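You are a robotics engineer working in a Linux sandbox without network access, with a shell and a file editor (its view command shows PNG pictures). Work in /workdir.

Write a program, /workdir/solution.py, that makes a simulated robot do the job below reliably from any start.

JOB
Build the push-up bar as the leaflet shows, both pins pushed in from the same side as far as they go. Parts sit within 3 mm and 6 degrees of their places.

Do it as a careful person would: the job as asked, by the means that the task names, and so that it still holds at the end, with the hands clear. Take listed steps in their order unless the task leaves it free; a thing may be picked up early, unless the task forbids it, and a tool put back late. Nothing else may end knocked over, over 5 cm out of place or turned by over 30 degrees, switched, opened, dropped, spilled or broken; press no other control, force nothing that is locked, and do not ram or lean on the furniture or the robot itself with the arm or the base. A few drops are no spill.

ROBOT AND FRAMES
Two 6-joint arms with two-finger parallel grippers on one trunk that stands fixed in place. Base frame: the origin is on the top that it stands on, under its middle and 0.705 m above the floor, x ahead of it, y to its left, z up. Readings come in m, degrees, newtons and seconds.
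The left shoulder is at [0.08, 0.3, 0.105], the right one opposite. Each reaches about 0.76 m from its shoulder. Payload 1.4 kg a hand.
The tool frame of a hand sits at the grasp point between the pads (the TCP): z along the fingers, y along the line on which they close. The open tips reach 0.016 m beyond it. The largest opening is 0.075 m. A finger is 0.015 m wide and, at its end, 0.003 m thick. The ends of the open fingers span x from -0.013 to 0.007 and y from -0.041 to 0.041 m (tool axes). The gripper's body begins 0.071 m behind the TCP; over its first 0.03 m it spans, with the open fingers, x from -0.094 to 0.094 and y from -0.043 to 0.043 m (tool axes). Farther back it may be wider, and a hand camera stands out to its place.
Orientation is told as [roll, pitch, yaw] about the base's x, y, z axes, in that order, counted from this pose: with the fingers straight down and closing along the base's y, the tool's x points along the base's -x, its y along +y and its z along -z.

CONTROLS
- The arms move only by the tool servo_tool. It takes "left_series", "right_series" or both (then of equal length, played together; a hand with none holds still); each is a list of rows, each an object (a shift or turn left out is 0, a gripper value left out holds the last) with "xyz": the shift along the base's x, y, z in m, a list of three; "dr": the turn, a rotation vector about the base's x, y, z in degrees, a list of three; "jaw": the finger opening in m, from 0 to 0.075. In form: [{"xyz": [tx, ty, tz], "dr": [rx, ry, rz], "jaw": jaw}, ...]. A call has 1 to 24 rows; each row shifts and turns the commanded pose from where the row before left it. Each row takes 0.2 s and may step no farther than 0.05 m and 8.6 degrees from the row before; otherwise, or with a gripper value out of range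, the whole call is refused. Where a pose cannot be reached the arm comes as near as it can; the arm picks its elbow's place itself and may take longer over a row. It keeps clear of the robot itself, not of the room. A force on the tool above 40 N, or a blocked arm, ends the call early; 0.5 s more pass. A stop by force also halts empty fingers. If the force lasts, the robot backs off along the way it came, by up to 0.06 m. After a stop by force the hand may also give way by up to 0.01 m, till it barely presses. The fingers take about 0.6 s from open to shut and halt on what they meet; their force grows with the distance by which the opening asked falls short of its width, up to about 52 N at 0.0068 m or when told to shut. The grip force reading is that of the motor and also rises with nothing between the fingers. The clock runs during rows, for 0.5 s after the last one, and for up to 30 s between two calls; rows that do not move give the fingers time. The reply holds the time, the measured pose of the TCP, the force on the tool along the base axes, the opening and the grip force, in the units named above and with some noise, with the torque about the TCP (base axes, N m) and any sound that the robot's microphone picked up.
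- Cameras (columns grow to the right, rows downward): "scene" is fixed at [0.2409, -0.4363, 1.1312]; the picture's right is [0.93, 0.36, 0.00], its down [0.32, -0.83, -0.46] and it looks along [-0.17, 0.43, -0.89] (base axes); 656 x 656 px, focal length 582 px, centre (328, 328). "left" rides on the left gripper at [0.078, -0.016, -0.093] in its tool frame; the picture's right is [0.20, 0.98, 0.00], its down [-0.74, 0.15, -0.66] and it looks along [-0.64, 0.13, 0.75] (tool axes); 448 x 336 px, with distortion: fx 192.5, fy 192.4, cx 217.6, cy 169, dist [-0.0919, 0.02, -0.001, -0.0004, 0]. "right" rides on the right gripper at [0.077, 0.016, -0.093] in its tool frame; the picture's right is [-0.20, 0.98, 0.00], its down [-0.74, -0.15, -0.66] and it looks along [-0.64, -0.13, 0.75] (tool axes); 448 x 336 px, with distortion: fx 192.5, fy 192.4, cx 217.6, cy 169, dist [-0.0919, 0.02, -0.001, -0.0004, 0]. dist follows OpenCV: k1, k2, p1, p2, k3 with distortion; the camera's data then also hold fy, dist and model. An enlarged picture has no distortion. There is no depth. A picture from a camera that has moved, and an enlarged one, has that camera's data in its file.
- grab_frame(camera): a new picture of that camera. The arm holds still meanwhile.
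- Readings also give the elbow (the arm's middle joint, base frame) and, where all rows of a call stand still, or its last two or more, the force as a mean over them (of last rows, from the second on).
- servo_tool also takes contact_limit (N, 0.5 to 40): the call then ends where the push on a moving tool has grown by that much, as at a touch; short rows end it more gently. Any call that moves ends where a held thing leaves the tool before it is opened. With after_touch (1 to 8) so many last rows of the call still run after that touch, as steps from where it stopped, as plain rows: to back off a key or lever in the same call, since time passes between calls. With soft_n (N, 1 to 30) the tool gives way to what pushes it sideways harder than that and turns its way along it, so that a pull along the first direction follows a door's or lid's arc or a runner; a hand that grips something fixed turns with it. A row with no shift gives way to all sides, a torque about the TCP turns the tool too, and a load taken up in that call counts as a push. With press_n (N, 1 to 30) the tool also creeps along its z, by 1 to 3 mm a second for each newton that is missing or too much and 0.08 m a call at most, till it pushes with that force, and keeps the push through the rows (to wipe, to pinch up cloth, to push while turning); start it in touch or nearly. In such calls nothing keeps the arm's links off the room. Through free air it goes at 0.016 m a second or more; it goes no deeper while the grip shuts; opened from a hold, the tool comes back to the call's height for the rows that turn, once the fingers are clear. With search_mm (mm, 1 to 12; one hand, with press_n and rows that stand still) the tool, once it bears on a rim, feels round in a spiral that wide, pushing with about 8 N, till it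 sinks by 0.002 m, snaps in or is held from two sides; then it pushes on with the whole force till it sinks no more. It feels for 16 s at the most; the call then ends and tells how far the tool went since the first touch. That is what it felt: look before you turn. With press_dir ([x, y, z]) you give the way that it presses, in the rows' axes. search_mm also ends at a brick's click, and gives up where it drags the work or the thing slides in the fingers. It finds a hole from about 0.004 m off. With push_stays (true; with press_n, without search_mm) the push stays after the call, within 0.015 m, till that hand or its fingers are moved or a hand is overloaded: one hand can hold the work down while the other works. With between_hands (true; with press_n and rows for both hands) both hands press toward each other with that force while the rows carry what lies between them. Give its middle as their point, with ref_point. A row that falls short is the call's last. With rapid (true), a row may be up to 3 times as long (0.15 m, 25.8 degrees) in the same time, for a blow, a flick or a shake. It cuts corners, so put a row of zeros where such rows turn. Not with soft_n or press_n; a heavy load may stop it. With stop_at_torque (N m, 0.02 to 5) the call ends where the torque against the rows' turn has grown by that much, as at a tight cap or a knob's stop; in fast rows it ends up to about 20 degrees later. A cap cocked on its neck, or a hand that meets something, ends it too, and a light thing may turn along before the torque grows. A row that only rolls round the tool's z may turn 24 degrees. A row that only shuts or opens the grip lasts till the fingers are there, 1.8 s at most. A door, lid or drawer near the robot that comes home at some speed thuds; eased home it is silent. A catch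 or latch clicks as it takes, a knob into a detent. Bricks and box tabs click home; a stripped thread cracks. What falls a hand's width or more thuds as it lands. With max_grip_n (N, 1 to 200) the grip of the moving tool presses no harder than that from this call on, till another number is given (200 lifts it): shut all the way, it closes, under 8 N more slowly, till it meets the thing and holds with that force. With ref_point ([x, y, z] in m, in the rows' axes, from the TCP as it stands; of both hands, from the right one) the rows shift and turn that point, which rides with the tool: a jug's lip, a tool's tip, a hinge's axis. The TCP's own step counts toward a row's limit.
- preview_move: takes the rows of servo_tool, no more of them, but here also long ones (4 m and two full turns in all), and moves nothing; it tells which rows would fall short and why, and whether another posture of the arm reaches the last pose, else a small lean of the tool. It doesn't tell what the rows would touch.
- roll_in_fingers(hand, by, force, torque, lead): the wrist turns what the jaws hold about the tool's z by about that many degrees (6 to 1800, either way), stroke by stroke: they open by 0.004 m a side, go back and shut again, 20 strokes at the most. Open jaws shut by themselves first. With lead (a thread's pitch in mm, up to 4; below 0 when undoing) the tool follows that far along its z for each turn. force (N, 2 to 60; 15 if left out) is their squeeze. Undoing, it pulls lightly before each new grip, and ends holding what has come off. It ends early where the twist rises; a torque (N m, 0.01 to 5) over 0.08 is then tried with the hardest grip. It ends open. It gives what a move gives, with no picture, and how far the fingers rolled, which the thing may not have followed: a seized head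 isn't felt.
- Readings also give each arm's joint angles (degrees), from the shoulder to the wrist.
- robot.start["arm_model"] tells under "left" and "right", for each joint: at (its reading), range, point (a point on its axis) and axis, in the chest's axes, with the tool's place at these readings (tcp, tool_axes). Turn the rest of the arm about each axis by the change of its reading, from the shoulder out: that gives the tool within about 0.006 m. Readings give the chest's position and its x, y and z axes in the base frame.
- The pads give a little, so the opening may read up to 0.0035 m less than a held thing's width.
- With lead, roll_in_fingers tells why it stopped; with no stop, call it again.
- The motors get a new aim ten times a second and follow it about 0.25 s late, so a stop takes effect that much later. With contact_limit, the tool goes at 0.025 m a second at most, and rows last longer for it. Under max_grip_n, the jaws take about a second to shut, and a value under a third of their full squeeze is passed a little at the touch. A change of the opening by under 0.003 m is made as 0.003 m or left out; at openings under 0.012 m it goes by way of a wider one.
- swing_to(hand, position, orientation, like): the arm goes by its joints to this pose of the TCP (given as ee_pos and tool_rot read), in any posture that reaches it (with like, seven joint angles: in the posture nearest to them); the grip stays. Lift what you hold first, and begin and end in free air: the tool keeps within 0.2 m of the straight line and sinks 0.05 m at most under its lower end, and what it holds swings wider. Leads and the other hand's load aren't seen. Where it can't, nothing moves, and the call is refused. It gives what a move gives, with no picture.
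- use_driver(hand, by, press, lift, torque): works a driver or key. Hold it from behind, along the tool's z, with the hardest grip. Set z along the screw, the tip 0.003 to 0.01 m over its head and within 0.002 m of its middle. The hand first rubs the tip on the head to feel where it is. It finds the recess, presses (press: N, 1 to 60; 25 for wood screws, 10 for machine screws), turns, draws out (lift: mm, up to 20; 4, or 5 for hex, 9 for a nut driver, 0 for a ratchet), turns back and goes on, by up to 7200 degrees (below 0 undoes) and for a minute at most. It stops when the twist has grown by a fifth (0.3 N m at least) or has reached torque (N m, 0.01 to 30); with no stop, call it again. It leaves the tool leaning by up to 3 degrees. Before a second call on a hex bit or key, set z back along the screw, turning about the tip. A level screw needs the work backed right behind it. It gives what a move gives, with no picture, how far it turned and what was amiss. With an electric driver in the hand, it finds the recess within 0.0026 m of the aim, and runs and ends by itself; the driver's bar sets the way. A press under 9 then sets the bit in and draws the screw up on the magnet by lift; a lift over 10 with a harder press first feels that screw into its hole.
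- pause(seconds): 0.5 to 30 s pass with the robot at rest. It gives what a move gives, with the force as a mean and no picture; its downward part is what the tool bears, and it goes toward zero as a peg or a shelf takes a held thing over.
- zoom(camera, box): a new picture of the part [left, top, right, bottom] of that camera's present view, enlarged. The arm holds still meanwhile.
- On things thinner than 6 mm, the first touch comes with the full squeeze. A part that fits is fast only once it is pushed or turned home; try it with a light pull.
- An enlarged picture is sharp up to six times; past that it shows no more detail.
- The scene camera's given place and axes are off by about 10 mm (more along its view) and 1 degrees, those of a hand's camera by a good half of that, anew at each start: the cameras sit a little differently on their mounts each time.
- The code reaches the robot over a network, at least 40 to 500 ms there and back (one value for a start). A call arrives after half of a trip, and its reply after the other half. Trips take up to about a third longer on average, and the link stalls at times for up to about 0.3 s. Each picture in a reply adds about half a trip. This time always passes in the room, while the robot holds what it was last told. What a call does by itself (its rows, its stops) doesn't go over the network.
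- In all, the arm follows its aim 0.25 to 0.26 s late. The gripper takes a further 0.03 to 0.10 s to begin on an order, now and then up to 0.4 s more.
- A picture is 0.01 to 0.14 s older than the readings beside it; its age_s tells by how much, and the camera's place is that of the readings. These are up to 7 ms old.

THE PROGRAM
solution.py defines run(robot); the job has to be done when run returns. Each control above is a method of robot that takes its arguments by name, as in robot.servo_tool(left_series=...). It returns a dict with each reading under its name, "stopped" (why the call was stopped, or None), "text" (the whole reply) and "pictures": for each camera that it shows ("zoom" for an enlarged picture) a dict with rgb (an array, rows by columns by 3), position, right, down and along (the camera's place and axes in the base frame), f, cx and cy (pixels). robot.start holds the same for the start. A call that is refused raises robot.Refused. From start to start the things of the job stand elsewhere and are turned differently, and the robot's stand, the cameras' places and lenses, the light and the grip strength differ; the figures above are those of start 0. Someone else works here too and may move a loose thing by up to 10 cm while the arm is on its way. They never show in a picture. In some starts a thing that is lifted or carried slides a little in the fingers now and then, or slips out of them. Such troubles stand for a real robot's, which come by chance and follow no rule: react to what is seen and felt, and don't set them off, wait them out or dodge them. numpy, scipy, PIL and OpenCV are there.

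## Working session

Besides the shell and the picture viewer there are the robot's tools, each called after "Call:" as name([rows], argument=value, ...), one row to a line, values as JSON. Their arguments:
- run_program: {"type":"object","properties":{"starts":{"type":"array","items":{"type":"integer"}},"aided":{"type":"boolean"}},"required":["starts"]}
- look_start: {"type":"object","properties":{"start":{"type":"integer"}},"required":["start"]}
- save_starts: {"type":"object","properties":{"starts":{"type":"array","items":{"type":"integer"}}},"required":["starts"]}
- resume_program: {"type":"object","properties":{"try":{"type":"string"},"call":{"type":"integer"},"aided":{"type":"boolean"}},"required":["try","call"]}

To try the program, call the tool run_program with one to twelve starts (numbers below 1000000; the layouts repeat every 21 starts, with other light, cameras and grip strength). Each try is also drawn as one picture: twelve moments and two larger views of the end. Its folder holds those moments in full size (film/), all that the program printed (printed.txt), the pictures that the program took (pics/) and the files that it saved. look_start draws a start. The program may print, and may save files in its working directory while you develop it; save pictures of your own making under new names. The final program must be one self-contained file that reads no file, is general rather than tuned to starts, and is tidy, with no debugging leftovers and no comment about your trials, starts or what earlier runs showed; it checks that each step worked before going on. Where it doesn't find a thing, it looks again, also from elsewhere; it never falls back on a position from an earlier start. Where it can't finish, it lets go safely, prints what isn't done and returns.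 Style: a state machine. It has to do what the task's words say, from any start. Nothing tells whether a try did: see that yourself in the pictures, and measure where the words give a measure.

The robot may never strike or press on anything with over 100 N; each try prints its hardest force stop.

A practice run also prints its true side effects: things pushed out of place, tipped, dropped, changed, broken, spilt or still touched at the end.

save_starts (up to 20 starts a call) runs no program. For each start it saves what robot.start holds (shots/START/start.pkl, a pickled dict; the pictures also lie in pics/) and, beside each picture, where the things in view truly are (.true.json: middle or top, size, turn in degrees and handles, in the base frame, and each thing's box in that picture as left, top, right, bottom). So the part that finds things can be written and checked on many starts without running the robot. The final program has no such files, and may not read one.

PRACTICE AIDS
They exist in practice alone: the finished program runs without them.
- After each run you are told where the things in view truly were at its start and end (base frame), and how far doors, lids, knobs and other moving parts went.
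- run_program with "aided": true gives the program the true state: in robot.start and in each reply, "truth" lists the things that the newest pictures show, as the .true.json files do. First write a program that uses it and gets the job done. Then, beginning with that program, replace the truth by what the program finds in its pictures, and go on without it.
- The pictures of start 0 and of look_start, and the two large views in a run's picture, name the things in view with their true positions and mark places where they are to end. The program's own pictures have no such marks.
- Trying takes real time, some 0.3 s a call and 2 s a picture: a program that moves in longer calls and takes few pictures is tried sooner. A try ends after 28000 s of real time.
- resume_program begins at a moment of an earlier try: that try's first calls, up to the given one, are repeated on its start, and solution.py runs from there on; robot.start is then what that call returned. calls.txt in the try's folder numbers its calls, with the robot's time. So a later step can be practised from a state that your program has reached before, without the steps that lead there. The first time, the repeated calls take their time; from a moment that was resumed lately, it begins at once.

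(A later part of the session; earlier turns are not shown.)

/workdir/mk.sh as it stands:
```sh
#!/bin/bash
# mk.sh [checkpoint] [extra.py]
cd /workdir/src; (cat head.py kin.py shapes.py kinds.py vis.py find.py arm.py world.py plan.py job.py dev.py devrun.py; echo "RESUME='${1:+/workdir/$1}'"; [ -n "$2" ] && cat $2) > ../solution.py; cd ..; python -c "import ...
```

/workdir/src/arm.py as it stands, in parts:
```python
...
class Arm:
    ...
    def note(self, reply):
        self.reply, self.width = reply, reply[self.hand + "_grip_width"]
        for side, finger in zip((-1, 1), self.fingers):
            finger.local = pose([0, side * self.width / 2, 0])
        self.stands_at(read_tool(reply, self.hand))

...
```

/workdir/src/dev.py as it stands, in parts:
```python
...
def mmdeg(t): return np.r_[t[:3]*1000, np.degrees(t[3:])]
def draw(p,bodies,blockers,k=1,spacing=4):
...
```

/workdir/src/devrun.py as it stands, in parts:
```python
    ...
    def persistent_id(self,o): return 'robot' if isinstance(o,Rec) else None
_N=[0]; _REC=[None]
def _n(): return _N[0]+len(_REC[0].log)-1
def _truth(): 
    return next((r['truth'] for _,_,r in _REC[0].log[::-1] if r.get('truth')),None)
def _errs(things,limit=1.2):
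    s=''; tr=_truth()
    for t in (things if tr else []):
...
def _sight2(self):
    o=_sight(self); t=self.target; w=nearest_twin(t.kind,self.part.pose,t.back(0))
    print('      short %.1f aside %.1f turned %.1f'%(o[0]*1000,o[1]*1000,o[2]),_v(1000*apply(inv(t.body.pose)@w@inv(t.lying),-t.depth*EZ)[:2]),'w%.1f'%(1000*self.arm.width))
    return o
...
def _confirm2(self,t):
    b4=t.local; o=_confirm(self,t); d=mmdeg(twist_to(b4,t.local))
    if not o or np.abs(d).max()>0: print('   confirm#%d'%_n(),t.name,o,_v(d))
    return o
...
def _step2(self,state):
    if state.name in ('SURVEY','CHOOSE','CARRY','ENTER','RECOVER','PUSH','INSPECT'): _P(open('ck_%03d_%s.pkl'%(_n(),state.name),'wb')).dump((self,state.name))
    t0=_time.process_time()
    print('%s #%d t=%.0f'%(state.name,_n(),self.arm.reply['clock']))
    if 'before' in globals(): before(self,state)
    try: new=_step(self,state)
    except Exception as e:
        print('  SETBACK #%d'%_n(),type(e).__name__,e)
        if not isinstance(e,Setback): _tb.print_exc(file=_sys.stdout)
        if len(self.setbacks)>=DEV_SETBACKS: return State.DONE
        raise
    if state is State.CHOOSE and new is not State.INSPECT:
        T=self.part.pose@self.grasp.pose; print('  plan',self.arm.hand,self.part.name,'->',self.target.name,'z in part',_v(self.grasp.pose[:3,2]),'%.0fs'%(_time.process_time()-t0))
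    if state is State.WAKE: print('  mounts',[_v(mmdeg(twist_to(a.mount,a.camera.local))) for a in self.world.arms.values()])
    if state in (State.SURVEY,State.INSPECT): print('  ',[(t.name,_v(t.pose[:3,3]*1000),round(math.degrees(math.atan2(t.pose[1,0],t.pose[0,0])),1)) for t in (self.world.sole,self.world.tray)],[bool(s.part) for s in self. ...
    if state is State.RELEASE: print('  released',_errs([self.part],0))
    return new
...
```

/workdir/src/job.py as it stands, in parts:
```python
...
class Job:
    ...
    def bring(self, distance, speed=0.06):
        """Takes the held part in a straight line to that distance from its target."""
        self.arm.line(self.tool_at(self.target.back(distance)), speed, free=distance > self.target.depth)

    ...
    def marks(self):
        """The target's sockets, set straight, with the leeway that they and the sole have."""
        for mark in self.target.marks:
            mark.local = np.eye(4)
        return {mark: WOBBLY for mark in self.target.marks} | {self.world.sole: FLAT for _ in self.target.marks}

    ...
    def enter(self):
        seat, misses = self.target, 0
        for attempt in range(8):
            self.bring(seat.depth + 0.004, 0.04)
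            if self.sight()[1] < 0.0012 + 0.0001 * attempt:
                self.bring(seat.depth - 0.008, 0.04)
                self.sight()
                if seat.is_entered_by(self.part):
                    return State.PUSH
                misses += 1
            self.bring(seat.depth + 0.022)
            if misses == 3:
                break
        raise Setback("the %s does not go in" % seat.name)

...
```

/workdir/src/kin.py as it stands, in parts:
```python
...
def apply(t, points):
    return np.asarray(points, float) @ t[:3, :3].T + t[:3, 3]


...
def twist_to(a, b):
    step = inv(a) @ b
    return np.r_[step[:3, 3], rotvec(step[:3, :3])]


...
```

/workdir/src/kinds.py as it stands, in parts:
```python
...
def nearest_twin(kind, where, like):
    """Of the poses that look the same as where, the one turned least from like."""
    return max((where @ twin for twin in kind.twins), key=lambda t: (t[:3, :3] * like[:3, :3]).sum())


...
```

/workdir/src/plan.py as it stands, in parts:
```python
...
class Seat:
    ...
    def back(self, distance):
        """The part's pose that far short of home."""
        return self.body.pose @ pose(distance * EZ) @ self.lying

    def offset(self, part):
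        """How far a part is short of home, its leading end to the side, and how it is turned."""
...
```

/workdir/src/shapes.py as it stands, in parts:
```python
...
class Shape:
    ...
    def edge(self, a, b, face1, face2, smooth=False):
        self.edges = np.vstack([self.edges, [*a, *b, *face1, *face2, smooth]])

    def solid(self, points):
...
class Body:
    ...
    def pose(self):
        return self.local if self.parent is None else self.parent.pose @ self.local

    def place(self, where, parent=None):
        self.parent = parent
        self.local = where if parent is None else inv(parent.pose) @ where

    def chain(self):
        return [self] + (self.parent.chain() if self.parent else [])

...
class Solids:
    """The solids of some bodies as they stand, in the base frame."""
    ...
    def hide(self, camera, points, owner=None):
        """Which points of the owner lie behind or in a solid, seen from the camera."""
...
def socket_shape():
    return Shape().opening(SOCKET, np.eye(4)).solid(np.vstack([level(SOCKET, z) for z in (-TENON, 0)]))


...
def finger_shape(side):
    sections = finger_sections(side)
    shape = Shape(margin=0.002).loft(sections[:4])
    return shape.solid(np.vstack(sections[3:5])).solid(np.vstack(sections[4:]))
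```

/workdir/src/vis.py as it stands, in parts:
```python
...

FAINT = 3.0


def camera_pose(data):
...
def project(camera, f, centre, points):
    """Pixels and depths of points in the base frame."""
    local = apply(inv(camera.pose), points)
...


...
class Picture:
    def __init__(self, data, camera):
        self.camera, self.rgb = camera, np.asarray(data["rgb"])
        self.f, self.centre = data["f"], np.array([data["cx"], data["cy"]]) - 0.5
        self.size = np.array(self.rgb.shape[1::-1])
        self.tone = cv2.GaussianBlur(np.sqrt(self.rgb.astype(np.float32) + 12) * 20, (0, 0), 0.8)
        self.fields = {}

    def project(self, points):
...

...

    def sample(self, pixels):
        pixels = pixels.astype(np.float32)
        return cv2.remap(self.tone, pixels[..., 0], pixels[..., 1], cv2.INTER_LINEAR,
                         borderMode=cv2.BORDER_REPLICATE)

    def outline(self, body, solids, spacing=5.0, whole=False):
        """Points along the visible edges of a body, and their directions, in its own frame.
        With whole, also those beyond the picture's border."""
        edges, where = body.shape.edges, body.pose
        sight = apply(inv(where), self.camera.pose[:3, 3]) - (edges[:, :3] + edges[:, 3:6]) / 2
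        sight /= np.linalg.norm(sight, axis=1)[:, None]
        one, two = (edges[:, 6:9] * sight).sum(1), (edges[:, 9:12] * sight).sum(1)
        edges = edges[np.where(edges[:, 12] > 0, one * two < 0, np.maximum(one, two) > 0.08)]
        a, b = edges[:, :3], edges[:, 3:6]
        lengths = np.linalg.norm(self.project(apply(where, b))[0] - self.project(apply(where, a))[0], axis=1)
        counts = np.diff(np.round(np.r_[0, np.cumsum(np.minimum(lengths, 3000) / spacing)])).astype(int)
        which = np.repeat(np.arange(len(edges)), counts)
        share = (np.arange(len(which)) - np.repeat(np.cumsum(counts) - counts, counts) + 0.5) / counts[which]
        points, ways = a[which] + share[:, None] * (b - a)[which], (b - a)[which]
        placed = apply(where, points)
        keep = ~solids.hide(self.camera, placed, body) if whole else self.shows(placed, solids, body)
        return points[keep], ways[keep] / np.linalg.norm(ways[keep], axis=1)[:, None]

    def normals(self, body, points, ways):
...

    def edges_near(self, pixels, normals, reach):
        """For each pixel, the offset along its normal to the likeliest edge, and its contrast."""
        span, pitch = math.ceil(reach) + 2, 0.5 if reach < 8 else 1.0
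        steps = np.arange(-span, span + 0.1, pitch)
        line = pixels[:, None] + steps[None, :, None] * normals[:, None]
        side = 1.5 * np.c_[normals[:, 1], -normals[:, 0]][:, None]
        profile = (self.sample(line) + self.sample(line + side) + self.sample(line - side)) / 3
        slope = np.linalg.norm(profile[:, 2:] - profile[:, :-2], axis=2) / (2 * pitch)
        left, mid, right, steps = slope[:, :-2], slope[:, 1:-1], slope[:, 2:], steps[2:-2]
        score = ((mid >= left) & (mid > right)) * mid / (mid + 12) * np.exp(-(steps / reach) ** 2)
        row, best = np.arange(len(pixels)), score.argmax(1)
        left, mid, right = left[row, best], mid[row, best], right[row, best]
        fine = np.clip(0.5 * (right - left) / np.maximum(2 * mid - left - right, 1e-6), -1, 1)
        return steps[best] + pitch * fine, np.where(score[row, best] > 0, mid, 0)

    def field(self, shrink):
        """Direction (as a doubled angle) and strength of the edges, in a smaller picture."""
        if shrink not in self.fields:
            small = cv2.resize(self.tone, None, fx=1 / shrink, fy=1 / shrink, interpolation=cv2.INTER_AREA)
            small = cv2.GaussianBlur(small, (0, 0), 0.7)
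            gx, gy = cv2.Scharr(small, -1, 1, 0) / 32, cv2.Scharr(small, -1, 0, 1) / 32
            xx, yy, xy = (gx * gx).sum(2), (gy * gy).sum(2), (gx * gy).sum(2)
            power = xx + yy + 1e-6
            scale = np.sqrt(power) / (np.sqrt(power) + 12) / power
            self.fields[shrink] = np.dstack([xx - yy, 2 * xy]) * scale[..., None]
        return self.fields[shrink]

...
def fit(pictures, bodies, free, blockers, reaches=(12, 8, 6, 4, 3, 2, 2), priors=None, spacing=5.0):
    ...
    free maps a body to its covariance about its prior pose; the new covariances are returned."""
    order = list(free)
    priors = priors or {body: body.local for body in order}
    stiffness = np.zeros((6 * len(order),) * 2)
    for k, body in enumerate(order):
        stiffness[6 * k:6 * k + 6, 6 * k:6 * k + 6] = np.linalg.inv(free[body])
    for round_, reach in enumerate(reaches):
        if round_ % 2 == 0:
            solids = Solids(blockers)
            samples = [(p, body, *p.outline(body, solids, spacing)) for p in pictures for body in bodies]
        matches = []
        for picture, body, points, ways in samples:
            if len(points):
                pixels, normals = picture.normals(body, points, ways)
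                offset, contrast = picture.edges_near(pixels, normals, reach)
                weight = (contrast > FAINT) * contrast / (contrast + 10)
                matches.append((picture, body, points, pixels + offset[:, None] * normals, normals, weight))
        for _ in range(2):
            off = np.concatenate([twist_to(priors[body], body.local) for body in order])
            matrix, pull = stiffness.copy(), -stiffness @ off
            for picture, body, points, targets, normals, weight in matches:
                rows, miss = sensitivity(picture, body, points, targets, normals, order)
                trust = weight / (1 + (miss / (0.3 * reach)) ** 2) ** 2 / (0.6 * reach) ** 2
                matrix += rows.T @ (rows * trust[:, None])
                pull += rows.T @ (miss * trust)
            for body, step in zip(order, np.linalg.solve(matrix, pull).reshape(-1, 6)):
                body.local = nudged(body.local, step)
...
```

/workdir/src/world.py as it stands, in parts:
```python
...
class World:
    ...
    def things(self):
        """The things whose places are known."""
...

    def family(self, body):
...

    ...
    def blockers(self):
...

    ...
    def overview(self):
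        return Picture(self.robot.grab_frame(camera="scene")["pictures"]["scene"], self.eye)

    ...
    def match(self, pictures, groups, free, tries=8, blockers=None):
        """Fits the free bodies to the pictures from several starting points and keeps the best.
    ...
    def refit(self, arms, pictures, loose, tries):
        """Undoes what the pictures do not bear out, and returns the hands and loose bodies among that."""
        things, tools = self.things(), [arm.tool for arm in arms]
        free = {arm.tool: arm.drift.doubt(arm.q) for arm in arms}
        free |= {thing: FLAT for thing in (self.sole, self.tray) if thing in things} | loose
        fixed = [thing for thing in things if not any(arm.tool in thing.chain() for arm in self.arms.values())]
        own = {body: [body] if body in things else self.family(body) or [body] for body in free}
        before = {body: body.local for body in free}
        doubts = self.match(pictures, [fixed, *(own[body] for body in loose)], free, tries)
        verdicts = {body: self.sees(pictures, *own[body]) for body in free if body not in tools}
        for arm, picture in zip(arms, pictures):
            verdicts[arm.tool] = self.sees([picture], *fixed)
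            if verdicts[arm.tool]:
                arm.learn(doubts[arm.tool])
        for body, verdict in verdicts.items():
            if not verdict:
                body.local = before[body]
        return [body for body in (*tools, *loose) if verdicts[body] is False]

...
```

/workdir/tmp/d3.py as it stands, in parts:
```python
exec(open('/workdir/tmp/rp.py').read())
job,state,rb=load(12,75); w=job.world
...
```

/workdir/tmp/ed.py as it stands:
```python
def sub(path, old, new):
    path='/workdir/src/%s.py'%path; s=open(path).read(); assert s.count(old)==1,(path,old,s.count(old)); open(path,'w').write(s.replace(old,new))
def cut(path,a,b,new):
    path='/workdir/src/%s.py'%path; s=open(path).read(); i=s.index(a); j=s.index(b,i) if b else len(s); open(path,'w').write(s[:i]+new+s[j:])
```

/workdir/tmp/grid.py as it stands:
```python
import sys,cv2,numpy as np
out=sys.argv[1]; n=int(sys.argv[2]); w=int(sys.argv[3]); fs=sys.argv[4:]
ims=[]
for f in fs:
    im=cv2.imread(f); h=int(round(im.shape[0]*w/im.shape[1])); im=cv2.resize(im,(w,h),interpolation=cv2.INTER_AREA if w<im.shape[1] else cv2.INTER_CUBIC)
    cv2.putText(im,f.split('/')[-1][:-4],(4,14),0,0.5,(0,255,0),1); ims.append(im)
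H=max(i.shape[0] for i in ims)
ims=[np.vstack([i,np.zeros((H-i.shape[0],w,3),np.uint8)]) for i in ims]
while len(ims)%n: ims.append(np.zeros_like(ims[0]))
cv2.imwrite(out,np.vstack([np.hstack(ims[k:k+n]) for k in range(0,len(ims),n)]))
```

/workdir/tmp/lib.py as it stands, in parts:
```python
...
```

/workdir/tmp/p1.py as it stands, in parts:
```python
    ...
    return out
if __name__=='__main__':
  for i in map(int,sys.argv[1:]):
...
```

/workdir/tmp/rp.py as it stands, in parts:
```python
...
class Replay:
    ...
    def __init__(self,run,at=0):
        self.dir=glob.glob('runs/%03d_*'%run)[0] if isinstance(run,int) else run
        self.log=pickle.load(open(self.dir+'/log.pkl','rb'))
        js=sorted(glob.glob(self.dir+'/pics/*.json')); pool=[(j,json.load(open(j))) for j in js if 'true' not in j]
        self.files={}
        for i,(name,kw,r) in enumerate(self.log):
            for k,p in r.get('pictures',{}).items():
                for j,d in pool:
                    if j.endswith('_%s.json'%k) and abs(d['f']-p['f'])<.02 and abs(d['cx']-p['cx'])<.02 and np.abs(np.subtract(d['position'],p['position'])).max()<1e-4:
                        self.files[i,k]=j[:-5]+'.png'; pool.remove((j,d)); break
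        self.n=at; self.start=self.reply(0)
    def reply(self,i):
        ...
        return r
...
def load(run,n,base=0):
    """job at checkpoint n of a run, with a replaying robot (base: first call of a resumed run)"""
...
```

View /workdir/tmp/g.jpg

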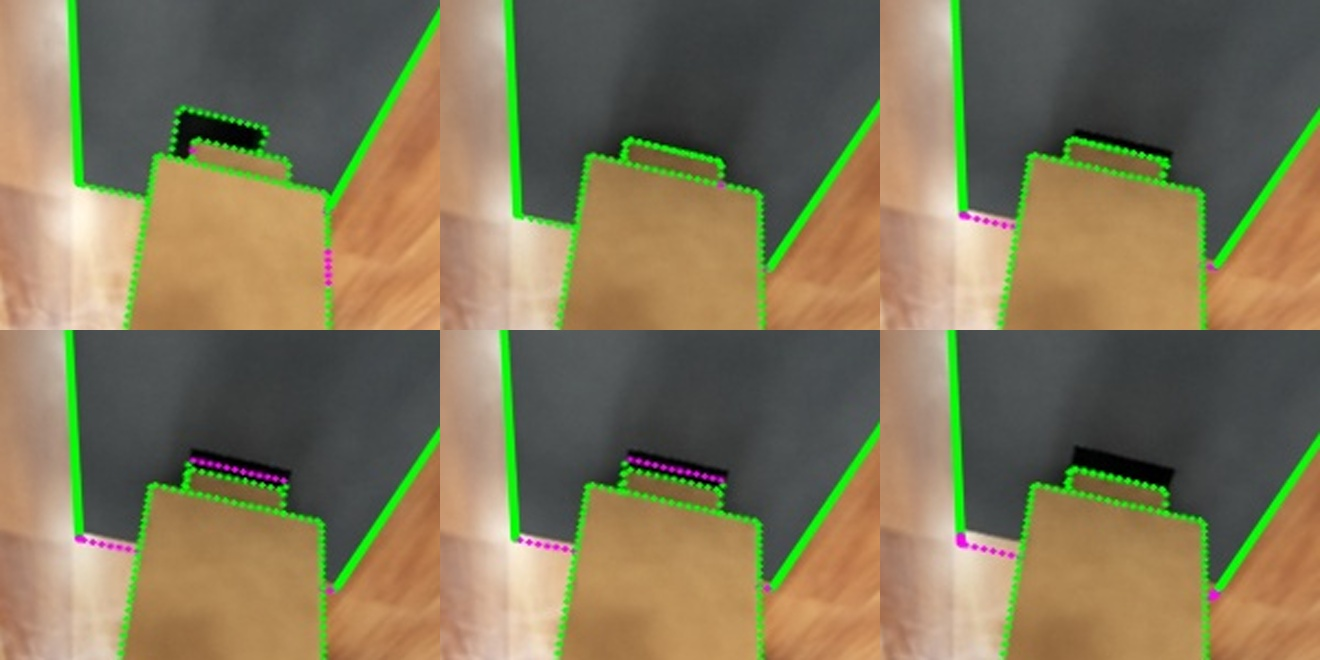

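```bash
cd /workdir && python - <<'E'
exec(open('/workdir/tmp/ed.py').read())
sub('shapes','''        self.edges = np.vstack([self.edges, [*a, *b, *face1, *face2, smooth]])
''','''        stops = np.linspace(a, b, math.ceil(np.linalg.norm(b - a) / 0.025) + 1)
        self.edges = np.vstack([self.edges, *([*p, *q, *face1, *face2, smooth] for p, q in zip(stops, stops[1:]))])
''')
sub('vis','''        lengths = np.linalg.norm(self.project(apply(where, b))[0] - self.project(apply(where, a))[0], axis=1)
        counts = np.diff(np.round(np.r_[0, np.cumsum(np.minimum(lengths, 3000) / spacing)])).astype(int)
''','''        pixels, depth = self.project(apply(where, [a, b]))
        lengths = np.linalg.norm(pixels[1] - pixels[0], axis=1) * (depth.min(0) > 0.02)
        counts = np.diff(np.round(np.r_[0, np.cumsum(np.minimum(lengths, 1000) / spacing)])).astype(int)
''')
sub('vis','''    def field(self, shrink):''','''    def rivalled(self, points, normals, offsets, solids):
        """Which of the edges found at these offsets from some points may belong to other solids."""
        depth = self.project(points)[1]
        step = normals @ self.camera.pose[:3, :2].T * (depth / self.f)[:, None]
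        beside = np.vstack([points + step * (offsets + side)[:, None] for side in (-2, 2)])
        return solids.hide(self.camera, beside).reshape(2, -1).any(0)

    def field(self, shrink):''')
sub('vis','''            solids = Solids(blockers)
            samples =''','''            solids = Solids(blockers)
            rivals = {root: Solids(others) for root in {body.chain()[-1] for body in bodies}
                      for others in [[other for other in blockers if root not in other.chain()]] if others}
            samples =''')
sub('vis','''                weight = (contrast > FAINT) * contrast / (contrast + 10)
''','''                weight = (contrast > FAINT) * contrast / (contrast + 10)
                if body.chain()[-1] in rivals:
                    weight *= ~picture.rivalled(apply(body.pose, points), normals, offset, rivals[body.chain()[-1]])
''')
E
cat > tmp/rs.py <<'E'
"""re-run the sights of a run from a checkpoint"""
exec(open('/workdir/tmp/rp.py').read())
def fresh(job):
    w=job.world
    for t,k in zip([w.sole,w.tray,*w.parts],[sole_kind,tray_kind,upright_kind,upright_kind,bar_kind,pin_kind,pin_kind]):
        t.shape=t.kind.shape=k().shape
    for s in job.seats[:2]: s.body.shape=socket_shape()
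    for a in w.arms.values():
        for f,side in zip(a.fingers,(-1,1)): f.shape=finger_shape(side)
def groups(rb,a,b):
    g={}
    for i in range(a+1,b+2):
        name,kw,r=rb.log[i] if i<len(rb.log) else ('end',{}, {})
        if name=='zoom': g[kw['camera']]=i
        else:
            if g: yield 'look',g; g={}
            if i<=b and name!='grab_frame' and 'clock' in r: yield 'move',(kw,r)
def err(t,r):
    c=(lambda p:(p.min(0)+p.max(0))/2)(np.vstack(t.shape.hulls)); c=apply(t.pose,c)*1000
    if t.name=='sole': c[2]-=1.5
    o=[o for o in r.get('truth',[]) if t.name in o['name']]
    return min((c-np.array(o['centre'])*1000 for o in o),key=np.linalg.norm) if o else np.full(3,np.nan)
def resight(run,n,b,show=True,save=None,prep=None):
    job,state,rb=load(run,n); fresh(job); w=job.world; out=[]
    if prep: prep(job)
    for what,g in groups(rb,n,b):
        if what=='move':
            for h,a in w.arms.items():
                if h+'_series' in g[0]: a.note(g[1])
            continue
        ps={c:Picture(rb.reply(i)['pictures']['zoom'],w.eye if c=='scene' else w.arms[c].camera) for c,i in g.items()}
        arms=[w.arms[c] for c in g if c!='scene']; i=max(g.values())
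        if not arms: continue
        t0=time.process_time()
        loose={job.arm.hold:job.play}|job.marks() if job.arm in arms else {}
        if job.arm in arms and job.target.span: job.part.place(nearest_twin(job.part.kind,job.part.pose,job.target.back(0)),job.arm.hold)
        miss=w.refit(arms,list(ps.values()),loose,12); o=job.target.offset(job.part); r=rb.log[i][2]; e=err(job.part,r)-err(w.sole,r)
        out.append((i,o,e))
        if show: print('#%d'%i,''.join(c[0] for c in g),'short %.1f aside %.1f'%(o[0]*1e3,o[1]*1e3),'rel err',e.round(1),'hold',mmdeg(twist_to(np.eye(4),job.arm.hold.local)).round(1),[b.name for b in miss],'%.1fs'%(time.process_time()-t0))
        if save: cv2.imwrite(save%i,np.hstack([cv2.resize(im,(im.shape[1]*336//im.shape[0],336)) for p in ps.values() for im in [draw(p,w.things(),w.blockers())]]))
    return out
E
cat > tmp/r1.py <<'E'
exec(open('/workdir/tmp/rs.py').read())
_i=Picture.__init__
for name,f in [('sqrt',lambda x:np.sqrt(x+12)*20),('lin',lambda x:x),('g1.6',lambda x:255*(x/255)**1.6)]:
    def init(self,data,camera):
        _i(self,data,camera); self.tone=cv2.GaussianBlur(f(self.rgb.astype(np.float32)),(0,0),.8)
    Picture.__init__=init; print(name); resight('runs/015_start0',31,49)
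E
python tmp/r1.py
```

```text
sqrt
#34 l short 40.9 aside 10.8 rel err [0.8 0.4 1.7] hold [ 0.8  0.  -0.9 -0.2  0.2 -0.1] [] 0.1s
#36 l short 18.7 aside 1.2 rel err [0.8 0.3 1.7] hold [ 1.2 -0.  -1.5 -0.3 -0.2 -0.3] [] 0.1s
#39 l short 18.1 aside 2.3 rel err [1.1 0.4 2. ] hold [ 1.2 -0.  -1.4 -0.4 -0.1 -0.4] [] 0.1s
#42 l short 18.6 aside 4.0 rel err [1.4 0.7 1.5] hold [ 1.3 -0.  -1.4 -0.4 -0.1 -0.5] [] 0.1s
#44 l short 18.1 aside 4.3 rel err [1.3 1.1 1.9] hold [ 1.3 -0.  -1.5 -0.4 -0.1 -0.4] [] 0.1s
#47 l short 18.8 aside 4.0 rel err [1.5 0.7 1.6] hold [ 1.3 -0.  -1.5 -0.4 -0.1 -0.4] [] 0.1s
#49 l short 18.3 aside 3.9 rel err [1.6 1.3 2.1] hold [ 1.2 -0.1 -1.4 -0.4 -0.1 -0.5] [] 0.1s
lin
#34 l short 40.7 aside 10.4 rel err [0.5 0.2 1.5] hold [ 0.8  0.  -1.  -0.2  0.1 -0.2] [] 0.1s
#36 l short 18.5 aside 1.1 rel err [0.6 0.1 1.4] hold [ 1.1  0.  -1.3 -0.2 -0.1 -0.3] [] 0.1s
#39 l short 17.8 aside 2.6 rel err [0.8 0.1 1.7] hold [ 1.1  0.  -1.3 -0.3 -0.1 -0.4] [] 0.1s
#42 l short 18.3 aside 4.4 rel err [1.1 0.4 1.2] hold [ 1.1  0.  -1.3 -0.3 -0.1 -0.4] [] 0.1s
#44 l short 17.8 aside 4.6 rel err [0.9 0.8 1.7] hold [ 1.1  0.  -1.3 -0.3 -0.1 -0.4] [] 0.1s
#47 l short 18.5 aside 4.4 rel err [1.1 0.4 1.4] hold [ 1.2  0.  -1.4 -0.3 -0.1 -0.4] [] 0.1s
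#49 l short 18.0 aside 4.4 rel err [1.3 0.9 1.8] hold [ 1.1  0.  -1.3 -0.3 -0.1 -0.4] [] 0.1s
g1.6
#34 l short 40.4 aside 10.0 rel err [ 0.1 -0.1  1.1] hold [ 0.8  0.  -1.  -0.1  0.1 -0.2] [] 0.1s
#36 l short 18.1 aside 0.9 rel err [ 0.2 -0.3  0.9] hold [ 0.9  0.1 -1.1 -0.1  0.1 -0.3] [] 0.1s
#39 l short 17.5 aside 2.9 rel err [ 0.3 -0.4  1.3] hold [ 1.   0.1 -1.1 -0.3 -0.  -0.3] [] 0.1s
#42 l short 17.9 aside 4.8 rel err [ 0.6 -0.1  0.8] hold [ 1.   0.1 -1.1 -0.3 -0.  -0.3] [] 0.1s
#44 l short 17.4 aside 5.1 rel err [0.4 0.3 1.3] hold [ 1.   0.1 -1.2 -0.2 -0.  -0.3] [] 0.1s
#47 l short 18.1 aside 4.9 rel err [ 0.6 -0.1  1. ] hold [ 1.   0.1 -1.2 -0.2 -0.1 -0.3] [] 0.1s
#49 l short 17.6 aside 4.8 rel err [0.8 0.5 1.4] hold [ 0.9  0.1 -1.1 -0.2  0.  -0.4] [] 0.1s
```

```bash
cd /workdir && python - <<'E'
exec(open('/workdir/tmp/ed.py').read())
sub('vis','''        self.tone = cv2.GaussianBlur(np.sqrt(self.rgb.astype(np.float32) + 12) * 20, (0, 0), 0.8)
''','''        values = self.rgb.astype(np.float32)
        self.tone = cv2.GaussianBlur(np.sqrt(values + 12) * 20, (0, 0), 0.8)
        self.light = cv2.GaussianBlur((values / 255) ** GAMMA, (0, 0), 0.8)
''')
sub('vis','FAINT = 3.0\n','FAINT = 3.0\nGAMMA = 2.2\n')
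cut('vis','    def sample(self','    def outline(','')
cut('vis','    def edges_near(self','    def rivalled(','''    def edges_near(self, pixels, normals, reach):
        """For each pixel, the offset along its normal to the likeliest edge, and its contrast.
        Edges are placed by the light itself, where blur moves them to neither side."""
        span, pitch = math.ceil(reach) + 2, 0.5 if reach < 8 else 1.0
        steps = np.arange(-span, span + 0.1, pitch)
        line = pixels[:, None] + steps[None, :, None] * normals[:, None]
        side = 1.5 * np.c_[normals[:, 1], -normals[:, 0]][:, None]

        def slopes(image):
            profile = sum(cv2.remap(image, (line + k * side).astype(np.float32), None, cv2.INTER_LINEAR,
                                    borderMode=cv2.BORDER_REPLICATE) for k in (-1, 0, 1))
            return np.linalg.norm(profile[:, 2:] - profile[:, :-2], axis=2) / (6 * pitch)

        slope, contrast = slopes(self.light), slopes(self.tone)[:, 1:-1]
        left, mid, right, steps = slope[:, :-2], slope[:, 1:-1], slope[:, 2:], steps[2:-2]
        contrast *= (mid >= left) & (mid > right)
        best = np.arange(len(pixels)), (contrast / (contrast + 12) * np.exp(-(steps / reach) ** 2)).argmax(1)
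        left, mid, right = left[best], mid[best], right[best]
        fine = np.clip(0.5 * (right - left) / np.maximum(2 * mid - left - right, 1e-9), -1, 1)
        return steps[best[1]] + pitch * fine, contrast[best]

''')
E
grep -n "^CARRY\|^RELEASE\|SETBACK" runs/015_start1/printed.txt | tr '\n' ' '
cat > tmp/r1.py <<'E'
exec(open('/workdir/tmp/rs.py').read())
import re
def spans(run):
    L=[(m[1],int(m[2])) for m in re.finditer(r'^\s*(CARRY|RELEASE|SETBACK) #(\d+)',open(run+'/printed.txt').read(),re.M)]
    return [(a[1],b[1]) for a,b in zip(L,L[1:]) if a[0]=='CARRY']
if __name__=='__main__':
  for GAMMA in (0.6,2.2):
    print('gamma',GAMMA)
    for run,k in (('runs/015_start0',1),('runs/015_start1',3)):
        for a,b in spans(run)[:k]:
            o=resight(run,a,b,False); print(run[-6:],a,'short',np.round([x[1][0]*1e3 for x in o],1),'err',np.mean([x[2] for x in o],0).round(1))
E
python tmp/r1.py
```

```text
15:CARRY #30 t=42 28:RELEASE #47 t=60 36:CARRY #62 t=81 47:RELEASE #74 t=91 55:CARRY #89 t=112 71:RELEASE #108 t=135 79:CARRY #124 t=159 85:RELEASE #132 t=171 93:CARRY #146 t=188 115:RELEASE #178 t=230 123:CARRY #194 t=258 129:RELEASE #201 t=269 137:CARRY #216 t=292 155:  SETBACK #243 Setback not seen as expected: sole 162:CARRY #254 t=346 176:  SETBACK #275 Setback not seen as expected: sole 183:CARRY #287 t=399 205:RELEASE #323 t=438 gamma 0.6
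start0 31 short [40.8 18.7 18.1 18.6 18.1 18.8 18.3 18.4 18.2 18.2 18.2] err [1.3 0.7 1.9]
start1 30 short [37.4 17.9 21.4  7.7  1.3] err [0.5 0.1 1.3]
start1 62 short [42.8 22.3  4.9  0.8] err [0.  0.1 0.6]
start1 89 short [64.3 44.3 32.3 26.4 14.7  0.5] err [-1.1  0.1 -0.1]
gamma 2.2
start0 31 short [40.1 17.9 17.2 17.7 17.  17.8 17.2 17.4 17.3 17.2 17.1] err [ 0.1 -0.4  0.9]
start1 30 short [37.2 17.6 21.2  7.4  1. ] err [0.1 0.  1. ]
start1 62 short [42.8 22.5  4.9  0.6] err [-0.   0.1  0.5]
start1 89 short [64.4 44.4 32.4 26.6 14.8  0.4] err [-0.9  0.1 -0. ]
```

```bash
cd /workdir && sed -n '137,155p;162,176p' runs/015_start1/printed.txt | cut -c1-200; python tmp/grid.py tmp/g.jpg 1 896 runs/015_start1/look_240.jpg runs/015_start1/look_243.jpg runs/015_start1/look_275.jpg
```

```text
CARRY #216 t=292
   #221 [r s99/117 t91/136 u80/135 u89/55 g80/87 p64/28 p89/17] [s s99/156 t88/332 u98/46 u94/71 g70/50] dR(9.9 3.5 -1.2 -1.2 0.8 0.5) 1s
   #223 [l s100/49 t87/251 p91/59] [r s65/75 t81/298 u90/203 g82/104 p72/61] 1s
      short 81.0 aside 1.9 turned 0.9 (1.8 -0.5) w16.5
ENTER #223 t=298
   #226 [l s96/35 t78/208 u85/130 g52/70 p95/80] [r s63/75 t79/276 u88/202 g83/118 p69/60] 1s
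      short 60.7 aside 1.9 turned 0.9 (-1.8 -0.6) w16.5
   #230 [l s96/58 t69/209 u86/122 g38/61 p94/82] [r s66/76 t78/286 u90/204 g84/117 p72/60] 1s
      short 61.3 aside 2.5 turned 0.2 (-1.5 2.0) w16.5
   #234 [l s99/57 t67/197 u86/125 g39/62 p94/82] [r s68/70 t78/281 u89/198 g84/119 p62/56] 1s
      short 60.8 aside 1.1 turned 0.6 (-0.1 1.1) w16.5
   #237 [l s97/42 t73/144 u84/109 g69/122 p92/63] [r s64/71 t79/273 u90/197 g83/121 p64/43] ERRpin(0.1 -0.6 1.6) 1s
      short 49.2 aside 0.5 turned 0.2 (0.3 -0.4) w16.5
PUSH #237 t=320
   #240 [l t80/131 u87/165 g65/136 p89/52] [r s60/71 t79/274 u92/197 g87/120 p58/29] 1s
      short 37.3 aside 0.6 turned 0.4 (0.5 -0.4) w16.5
   #243 [l t74/119 u33/188 g29/138 p92/43] [r s46/67 t78/271 u38/196 g39/121 p52/21] ERRupr(2.1 -1.0 -1.0) ERRgri(1.2 -1.9 -0.0) MISSING sole 2s
   #243 [l t74/119 u39/197 g26/137 p90/43] [r s47/67 t79/271 u29/197 g39/121 p48/22] ERRupr(2.5 -1.1 -1.0) ERRgri(1.2 -1.9 -0.0) MISSING sole 4s
  SETBACK #243 Setback not seen as expected: sole
CARRY #254 t=346
   #260 [r s98/159 t87/165 u66/73 u87/79 g78/97 p41/42 p97/22] [s s95/150 t89/332 u93/114 u98/117 g88/90 p82/29] dR(2.2 2.3 1.0 -0.4 -0.4 0.5) 0s
   #262 [l s100/53 t86/303 p83/63] [r s72/17 t78/299 u89/199 g84/108 p61/68] 1s
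      short 84.1 aside 1.1 turned 0.8 (-1.1 -0.4) w16.5
ENTER #262 t=354
   #265 [l s100/36 t90/298 u85/126 g86/87 p87/73] [r s16/31 t76/280 u86/200 g86/128 p64/58] 2s
      short 59.9 aside 4.4 turned 1.1 (0.6 -4.4) w16.5
   #269 [l s99/55 t87/297 u79/129 g77/63 p89/82] [r s13/29 t74/287 u87/200 g85/127 p67/59] 0s
      short 62.3 aside 0.3 turned 0.3 (-0.3 0.2) w16.5
   #272 [l s100/41 t85/241 u87/109 g82/132 p89/65] [r s3/30 t74/267 u89/194 g87/130 p63/44] ERRsol(0.5 0.3 1.6) 0s
      short 49.4 aside 0.6 turned 0.3 (0.5 -0.4) w16.5
PUSH #272 t=374
   #275 [l t88/205 u96/162 g72/153 p92/50] [r s5/31 t75/262 u88/195 g87/131 p67/30] ERRsol(0.5 0.3 1.6) MISSING sole 2s
   #275 [l t89/205 u59/162 g74/152 p92/50] [r s11/32 t75/262 u83/195 g87/130 p68/31] ERRsol(0.5 0.3 1.6) MISSING sole 4s
  SETBACK #275 Setback not seen as expected: sole
```

View /workdir/tmp/g.jpg

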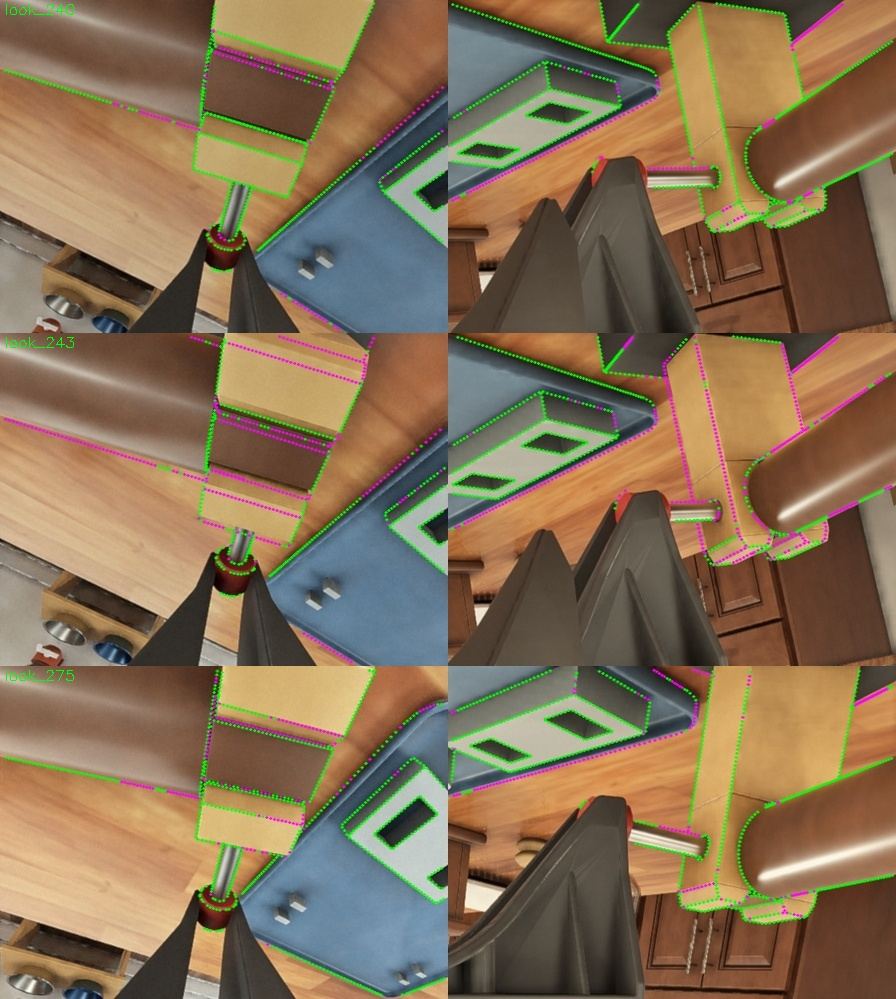

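```bash
cd /workdir && python - <<'E'
exec(open('/workdir/tmp/ed.py').read())
sub('world','own = {body: [body] if body in things else self.family(body) or [body] for body in free}','own = {body: self.family(body) or [body] for body in free}')
sub('job','self.bring(seat.depth + 0.004, 0.04)','self.bring(seat.depth + 0.005, 0.04)')
sub('job','self.bring(seat.depth + 0.022)','self.bring(seat.depth + 0.023)')
sub('devrun',"_N=[0]; _REC=[None]\n","""_N=[0]; _REC=[None]
import builtins as _b
def print(*a,**k):
    with open('dev.txt','a') as f: _b.print(*a,file=f)
    if any(w in str(a[0]) for w in ('SETBACK','Not done','is built')): _b.print(*a)
""")
sub('devrun',"_tb.print_exc(file=_sys.stdout)","print('SETBACK',_tb.format_exc())")
sub('devrun',"    if not o or np.abs(d).max()>0:","    if t in self.known and (not o or np.abs(d).max()>0):")
E
sed -i "s#printed.txt#dev.txt#" tmp/r1.py
cat > tmp/sum.py <<'E'
"""short account of runs"""
import sys,glob,re
for pat in sys.argv[1:]:
  for d in sorted(glob.glob('/workdir/runs/%s*'%pat)):
    try: L=open(d+'/dev.txt').read().split('\n')
    except FileNotFoundError: continue
    out=d.split('/')[-1]+':'; st=''
    for l in L:
        m=re.match(r'([A-Z_]+) #(\d+)',l)
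        if m:
            st=m[1]
            if st in('ENTER','PUSH','LAY','SURVEY','INSPECT'): out+=' '+st[0]
        elif m:=re.match(r'\s+plan (\w)\w+ (\w+).*-> (.*) z in',l): out+='\n  %s %s>%s'%(m[1],m[2][:3],m[3][:3])
        elif m:=re.match(r'\s+short (\S+) aside (\S+)',l):
            if st=='ENTER': out+=' %.0f/%s'%(float(m[1]),m[2])
            elif st=='PUSH': out+=' '+m[1]
        elif 'SETBACK' in l: out+=' !!'+l.strip()[8:90].replace('Setback ','')
        elif 'MISSING' in l: out+=' (miss%s %s)'%(l.split()[0],l.split('MISSING')[1].split()[0])
        elif 'find#' in l and 't=' not in l and int(re.search(r'#(\d+)',l)[1])>14: out+=' {%s}'%re.sub(r'\(.*?\) ','',l.strip(),count=1)[4:70]
        elif 'confirm' in l and 'False' in l: out+=' {%s}'%l.strip()[7:].split('(')[0]
        elif 'built' in l: out+=' BUILT'
        elif 'Not done' in l: out+=l
    print(out)
E
./mk.sh
```

```text
(no output)
```

Call:
run_program(starts=[0,2,3,5], aided=true)

```text
start 0: the program ran to its end; ended at 482 s after 338 calls; force stops 0; side effects: none; picture: runs/016_start0/film.png
truly, at the start (base frame, m): bar sole middle [0.178, -0.058, 0.012], turned 48.0 degrees; grip bar middle [0.44, 0.164, 0.022], turned 33.0 degrees; bar upright middle [0.292, 0.2, 0.063], turned 33.0 degrees; locking pin middle [0.414, 0.278, 0.041], turned 33.0 degrees; bar upright middle [0.351, 0.238, 0.063], turned 33.0 degrees; locking pin middle [0.469, 0.314, 0.041], turned 33.0 degrees; bar tray middle [0.41, 0.211, 0.014], turned 33.0 degrees; coffee pad middle [0.371, 0.513, 0.018], turned 135.0 degrees; coffee pad middle [0.371, 0.513, 0.006], turned 135.0 degrees; coffee mill middle [0.516, 0.502, 0.083], turned 45.0 degrees; coffee mill drawer middle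 [0.532, 0.486, 0.032], slid to 0.0 (shut 0.0, open 0.075); coffee mill crank middle [0.564, 0.549, 0.198], turned to 0.0 degrees (shut 0.0, open 360.0); coffee dripper middle [0.333, 0.626, 0.159], turned -55.0 degrees; coffee carafe middle [0.335, 0.623, 0.058], turned -55.0 degrees; cup of coffee beans middle [0.544, 0.629, 0.035], turned 135.0 degrees; mug middle [0.662, 0.583, 0.046], turned -75.0 degrees
truly, at the end (base frame, m): bar sole middle [0.178, -0.058, 0.012], turned 48.0 degrees; grip bar middle [0.178, -0.058, 0.102], turned -132.0 degrees; bar upright middle [0.108, -0.135, 0.066], turned -132.0 degrees; locking pin middle [0.112, -0.139, 0.101], turned -132.0 degrees; bar upright middle [0.249, 0.02, 0.066], turned -133.0 degrees; locking pin middle [0.254, 0.016, 0.101], turned -133.0 degrees; coffee dripper middle [0.333, 0.626, 0.159], turned -55.0 degrees; coffee carafe middle [0.335, 0.623, 0.058], turned -55.0 degrees; coffee pad middle [0.371, 0.513, 0.018], turned 135.0 degrees; coffee pad middle [0.371, 0.513, 0.006], turned 135.0 degrees; coffee mill crank middle [0.564, 0.549, 0.198], turned to 0.0 degrees (shut 0.0, open 360.0); coffee mill middle [0.516, 0.502, 0.083], turned 45.0 degrees; coffee mill drawer middle [0.532, 0.486, 0.032], slid to 0.0 (shut 0.0, open 0.075); cup of coffee beans middle [0.544, 0.629, 0.035], turned 135.0 degrees; bar tray middle [0.411, 0.211, 0.014], turned 33.0 degrees
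truly, parts that move: coffee mill drawer slides from 0 (shut) to 75 (open) mm: 0 at the start, 0 to 0 on the way, 0 at the end; coffee mill crank turns from 0 (shut) to 360 (open) degrees: 0 at the start, 0 to 0 on the way, 0 at the end
  SETBACK #70 Setback the second upright does not go home
  SETBACK #130 Setback the grip bar does not go home
The push-up bar is built, with both pins pushed home from the same side.

start 2: the program ran to its end; ended at 490 s after 288 calls; force stops 0; side effects: none; picture: runs/016_start2/film.png
truly, at the start (base frame, m): bar sole middle [0.24, 0.066, 0.012], turned 74.0 degrees; grip bar middle [0.518, 0.231, 0.022], turned 45.0 degrees; bar upright middle [0.366, 0.235, 0.063], turned 45.0 degrees; locking pin middle [0.469, 0.337, 0.041], turned 45.0 degrees; bar upright middle [0.416, 0.284, 0.063], turned 45.0 degrees; locking pin middle [0.515, 0.383, 0.041], turned 45.0 degrees; bar tray middle [0.479, 0.27, 0.014], turned 45.0 degrees; coffee pad middle [0.442, 0.583, 0.018], turned 135.0 degrees; coffee pad middle [0.442, 0.583, 0.006], turned 135.0 degrees; coffee mill middle [0.587, 0.573, 0.083], turned 45.0 degrees; coffee mill drawer middle [0.603, 0.557, 0.032], slid to 0.0 (shut 0.0, open 0.075); coffee mill crank middle [0.634, 0.62, 0.198], turned to 0.0 degrees (shut 0.0, open 360.0); coffee carafe middle [0.406, 0.693, 0.058], turned -55.0 degrees
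truly, at the end (base frame, m): bar sole middle [0.24, 0.066, 0.012], turned 74.0 degrees; grip bar middle [0.241, 0.066, 0.102], turned -106.0 degrees; bar upright middle [0.211, -0.035, 0.066], turned -105.0 degrees; locking pin middle [0.217, -0.036, 0.101], turned 75.0 degrees; bar upright middle [0.271, 0.167, 0.066], turned -107.0 degrees; locking pin middle [0.277, 0.164, 0.101], turned -107.0 degrees; coffee pad middle [0.442, 0.583, 0.018], turned 135.0 degrees; coffee carafe middle [0.406, 0.693, 0.058], turned -55.0 degrees; coffee pad middle [0.442, 0.583, 0.006], turned 135.0 degrees; coffee mill middle [0.587, 0.573, 0.083], turned 45.0 degrees; bar tray middle [0.479, 0.27, 0.014], turned 45.0 degrees; coffee mill crank middle [0.634, 0.62, 0.198], turned to 0.0 degrees (shut 0.0, open 360.0); coffee mill drawer middle [0.603, 0.557, 0.032], slid to 0.0 (shut 0.0, open 0.075)
truly, parts that move: coffee mill drawer slides from 0 (shut) to 75 (open) mm: 0 at the start, 0 to 0 on the way, 0 at the end; coffee mill crank turns from 0 (shut) to 360 (open) degrees: 0 at the start, 0 to 0 on the way, 0 at the end
  SETBACK #73 Setback the second upright does not go home
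The push-up bar is built, with both pins pushed home from the same side.

start 3: the program ran to its end; ended at 369 s after 195 calls; force stops 0; side effects: pb upright0 is still touched; picture: runs/016_start3/film.png
truly, at the start (base frame, m): bar sole middle [0.211, -0.041, 0.012], turned 32.0 degrees; grip bar middle [0.455, 0.155, 0.022], turned 41.0 degrees; bar upright middle [0.304, 0.168, 0.063], turned 41.0 degrees; locking pin middle [0.413, 0.264, 0.041], turned 41.0 degrees; bar upright middle [0.356, 0.215, 0.063], turned 41.0 degrees; locking pin middle [0.461, 0.307, 0.041], turned 41.0 degrees; bar tray middle [0.419, 0.197, 0.014], turned 41.0 degrees; coffee pad middle [0.371, 0.513, 0.018], turned 135.0 degrees; coffee pad middle [0.371, 0.513, 0.006], turned 135.0 degrees; coffee mill middle [0.516, 0.502, 0.083], turned 45.0 degrees; coffee mill drawer middle [0.532, 0.486, 0.032], slid to 0.0 (shut 0.0, open 0.075); coffee mill crank middle [0.564, 0.549, 0.198], turned to 0.0 degrees (shut 0.0, open 360.0); coffee dripper middle [0.333, 0.626, 0.159], turned -55.0 degrees; coffee carafe middle [0.335, 0.623, 0.058], turned -55.0 degrees; cup of coffee beans middle [0.544, 0.629, 0.035], turned 135.0 degrees; mug middle [0.662, 0.583, 0.046], turned -75.0 degrees
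truly, at the end (base frame, m): bar sole middle [0.211, -0.041, 0.012], turned 32.0 degrees; grip bar middle [0.455, 0.155, 0.022], turned 41.0 degrees; bar upright middle [0.12, -0.098, 0.067], turned -148.0 degrees; locking pin middle [0.413, 0.264, 0.041], turned 41.0 degrees; bar upright middle [0.356, 0.215, 0.063], turned 41.0 degrees; locking pin middle [0.461, 0.307, 0.041], turned 41.0 degrees; push-up bar leaflet middle [-0.284, -0.035, 0.133], turned 44.0 degrees; bar tray middle [0.419, 0.197, 0.014], turned 41.0 degrees
truly, parts that move: coffee mill drawer slides from 0 (shut) to 75 (open) mm: 0 at the start, 0 to 0 on the way, 0 at the end; coffee mill crank turns from 0 (shut) to 360 (open) degrees: 0 at the start, 0 to 0 on the way, 0 at the end
  SETBACK #28 Setback not seen as expected: tool
  SETBACK #77 Setback the first upright does not go in
  SETBACK #114 Setback the first upright does not go home
  SETBACK #146 Setback the first upright does not go home
  SETBACK #172 Setback the first upright does not go home
  SETBACK #195 Setback the first upright does not go home

start 5: the program ran to its end; ended at 121 s after 70 calls; force stops 0; side effects: pb upright1 is still touched; picture: runs/016_start5/film.png
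truly, at the start (base frame, m): bar sole middle [0.16, -0.044, 0.012], turned 35.0 degrees; grip bar middle [0.451, 0.163, 0.022], turned 50.0 degrees; bar upright middle [0.3, 0.153, 0.063], turned 50.0 degrees; locking pin middle [0.393, 0.264, 0.041], turned 50.0 degrees; bar upright middle [0.345, 0.207, 0.063], turned 50.0 degrees; locking pin middle [0.435, 0.314, 0.041], turned 50.0 degrees; bar tray middle [0.409, 0.198, 0.014], turned 50.0 degrees; coffee pad middle [0.371, 0.513, 0.018], turned 135.0 degrees; coffee pad middle [0.371, 0.513, 0.006], turned 135.0 degrees; coffee mill middle [0.516, 0.502, 0.083], turned 45.0 degrees; coffee mill crank middle [0.564, 0.549, 0.198], turned to 0.0 degrees (shut 0.0, open 360.0); coffee carafe middle [0.335, 0.623, 0.058], turned -55.0 degrees; cup of coffee beans middle [0.544, 0.629, 0.035], turned 135.0 degrees; mug middle [0.662, 0.583, 0.046], turned -75.0 degrees
truly, at the end (base frame, m): bar sole middle [0.16, -0.044, 0.012], turned 35.0 degrees; grip bar middle [0.452, 0.163, 0.022], turned 50.0 degrees; bar upright middle [0.196, 0.445, 0.015], turned 61.0 degrees; locking pin middle [0.393, 0.264, 0.041], turned 50.0 degrees; bar upright middle [0.092, -0.092, 0.102], turned -145.0 degrees; locking pin middle [0.435, 0.314, 0.041], turned 50.0 degrees; push-up bar leaflet middle [-0.279, 0.003, 0.133], turned 46.0 degrees; bar tray middle [0.409, 0.198, 0.014], turned 50.0 degrees
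truly, parts that move: coffee mill crank turns from 0 (shut) to 360 (open) degrees: 0 at the start, 0 to 0 on the way, 0 at the end; coffee mill drawer slides from 0 (shut) to 75 (open) mm: 0 at the start, 0 to 0 on the way, 0 at the end
  SETBACK #32 Setback not seen as expected: socket
  SETBACK #45 Setback not seen as expected: socket
  SETBACK #48 Setback the left arm was stopped: stopped in row 14 (left hand): the held thing left the tool; the commanded pose is now the measured one
  SETBACK #69 Setback not seen as expected: socket
  SETBACK #70 Setback no clear way for the left arm
  SETBACK #70 Setback no clear way for the left arm
```

```bash
cd /workdir; python tmp/sum.py 016
```

```text
016_start0: S
  l upr>fir E 17/2.5 21/0.9 7/0.3 P 1.1
  l upr>sec E 20/1.0 10/0.3 P 1.5 1.5 1.6 !!#70 the second upright does not go home S
  l upr>sec E 22/3.0 21/1.6 22/1.3 8/0.6 P 1.7 1.4
  l gri>gri E 42/3.0 44/1.1 29/0.8 P 24.6 !!#130 the grip bar does not go home S
  l gri>gri E 45/3.0 44/1.7 45/1.2 32/1.2 P 25.3 12.1 0.3
  l pin>spo L
  l pin>fir E 61/5.6 61/2.1 61/0.4 (miss#225 tool,socket,sole) 56/3.4 56/3.4 61/1.4 48/0.8 P 33.3 19.5 6.1 -0.2
  l pin>spo L
  l pin>sec E 60/1.8 61/1.1 49/0.6 P 36.6 23.1 10.4 0.1 I BUILT
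016_start2: S
  l upr>fir E 20/0.8 9/0.1 P 1.6 1.0
  l upr>sec E 22/1.9 21/1.3 8/0.5 P 1.7 1.5 1.6 !!#73 the second upright does not go home S
  l upr>sec E 22/2.7 22/1.0 8/0.4 P 1.5 1.4
  l gri>gri E 44/2.1 46/0.7 33/0.8 P 24.8 10.9 1.0
  l pin>spo L (miss#163 pin)
  l pin>fir (miss#166 pin) E 62/6.4 62/3.2 61/0.7 49/0.8 P 35.9 22.2 7.4 0.2
  l pin>spo L
  l pin>sec E 63/1.0 48/1.1 P 35.6 22.7 9.8 0.2 I BUILT
016_start3: S
  l upr>fir (miss#22 tool) (miss#22 tool) (miss#28 tool) (miss#28 tool) !!#28 not seen as expected: tool S
  l upr>fir E 23/6.5 23/0.8 22/0.8 23/1.0 22/1.3 23/2.3 22/2.8 22/3.5 22/1.8 22/2.0 !!#77 the first upright does not go in S
  l upr>fir E 21/3.7 21/1.0 20/3.5 20/1.5 20/1.9 22/1.3 6/1.8 P 3.0 2.8 2.6 !!#114 the first upright does not go home S
  l upr>fir E 20/3.3 22/2.2 18/1.9 22/1.1 10/0.5 P 2.2 2.1 2.1 !!#146 the first upright does not go home S
  l upr>fir E 22/4.2 20/1.3 8/0.7 P 2.5 2.6 2.5 !!#172 the first upright does not go home S
  l upr>fir E 18/1.0 9/1.3 P 2.6 2.6 2.4 !!#195 the first upright does not go home
016_start5: S
  l upr>fir (miss#32 socket) (miss#32 socket) !!#32 not seen as expected: socket S
  l upr>fir (miss#45 hold,socket) (miss#45 socket) !!#45 not seen as expected: socket S !!#48 the left arm was stopped: stopped in row 14 (left hand): the held thin S {#59 upright scene -> (215.7 483.8 14.2)(-0.5 -0.9 -0.0) 0.90 9s}
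  l upr>fir (miss#69 socket) (miss#69 socket) !!#69 not seen as expected: socket S !!#70 no clear way for the left arm S !!#70 no clear way for the left arm
```

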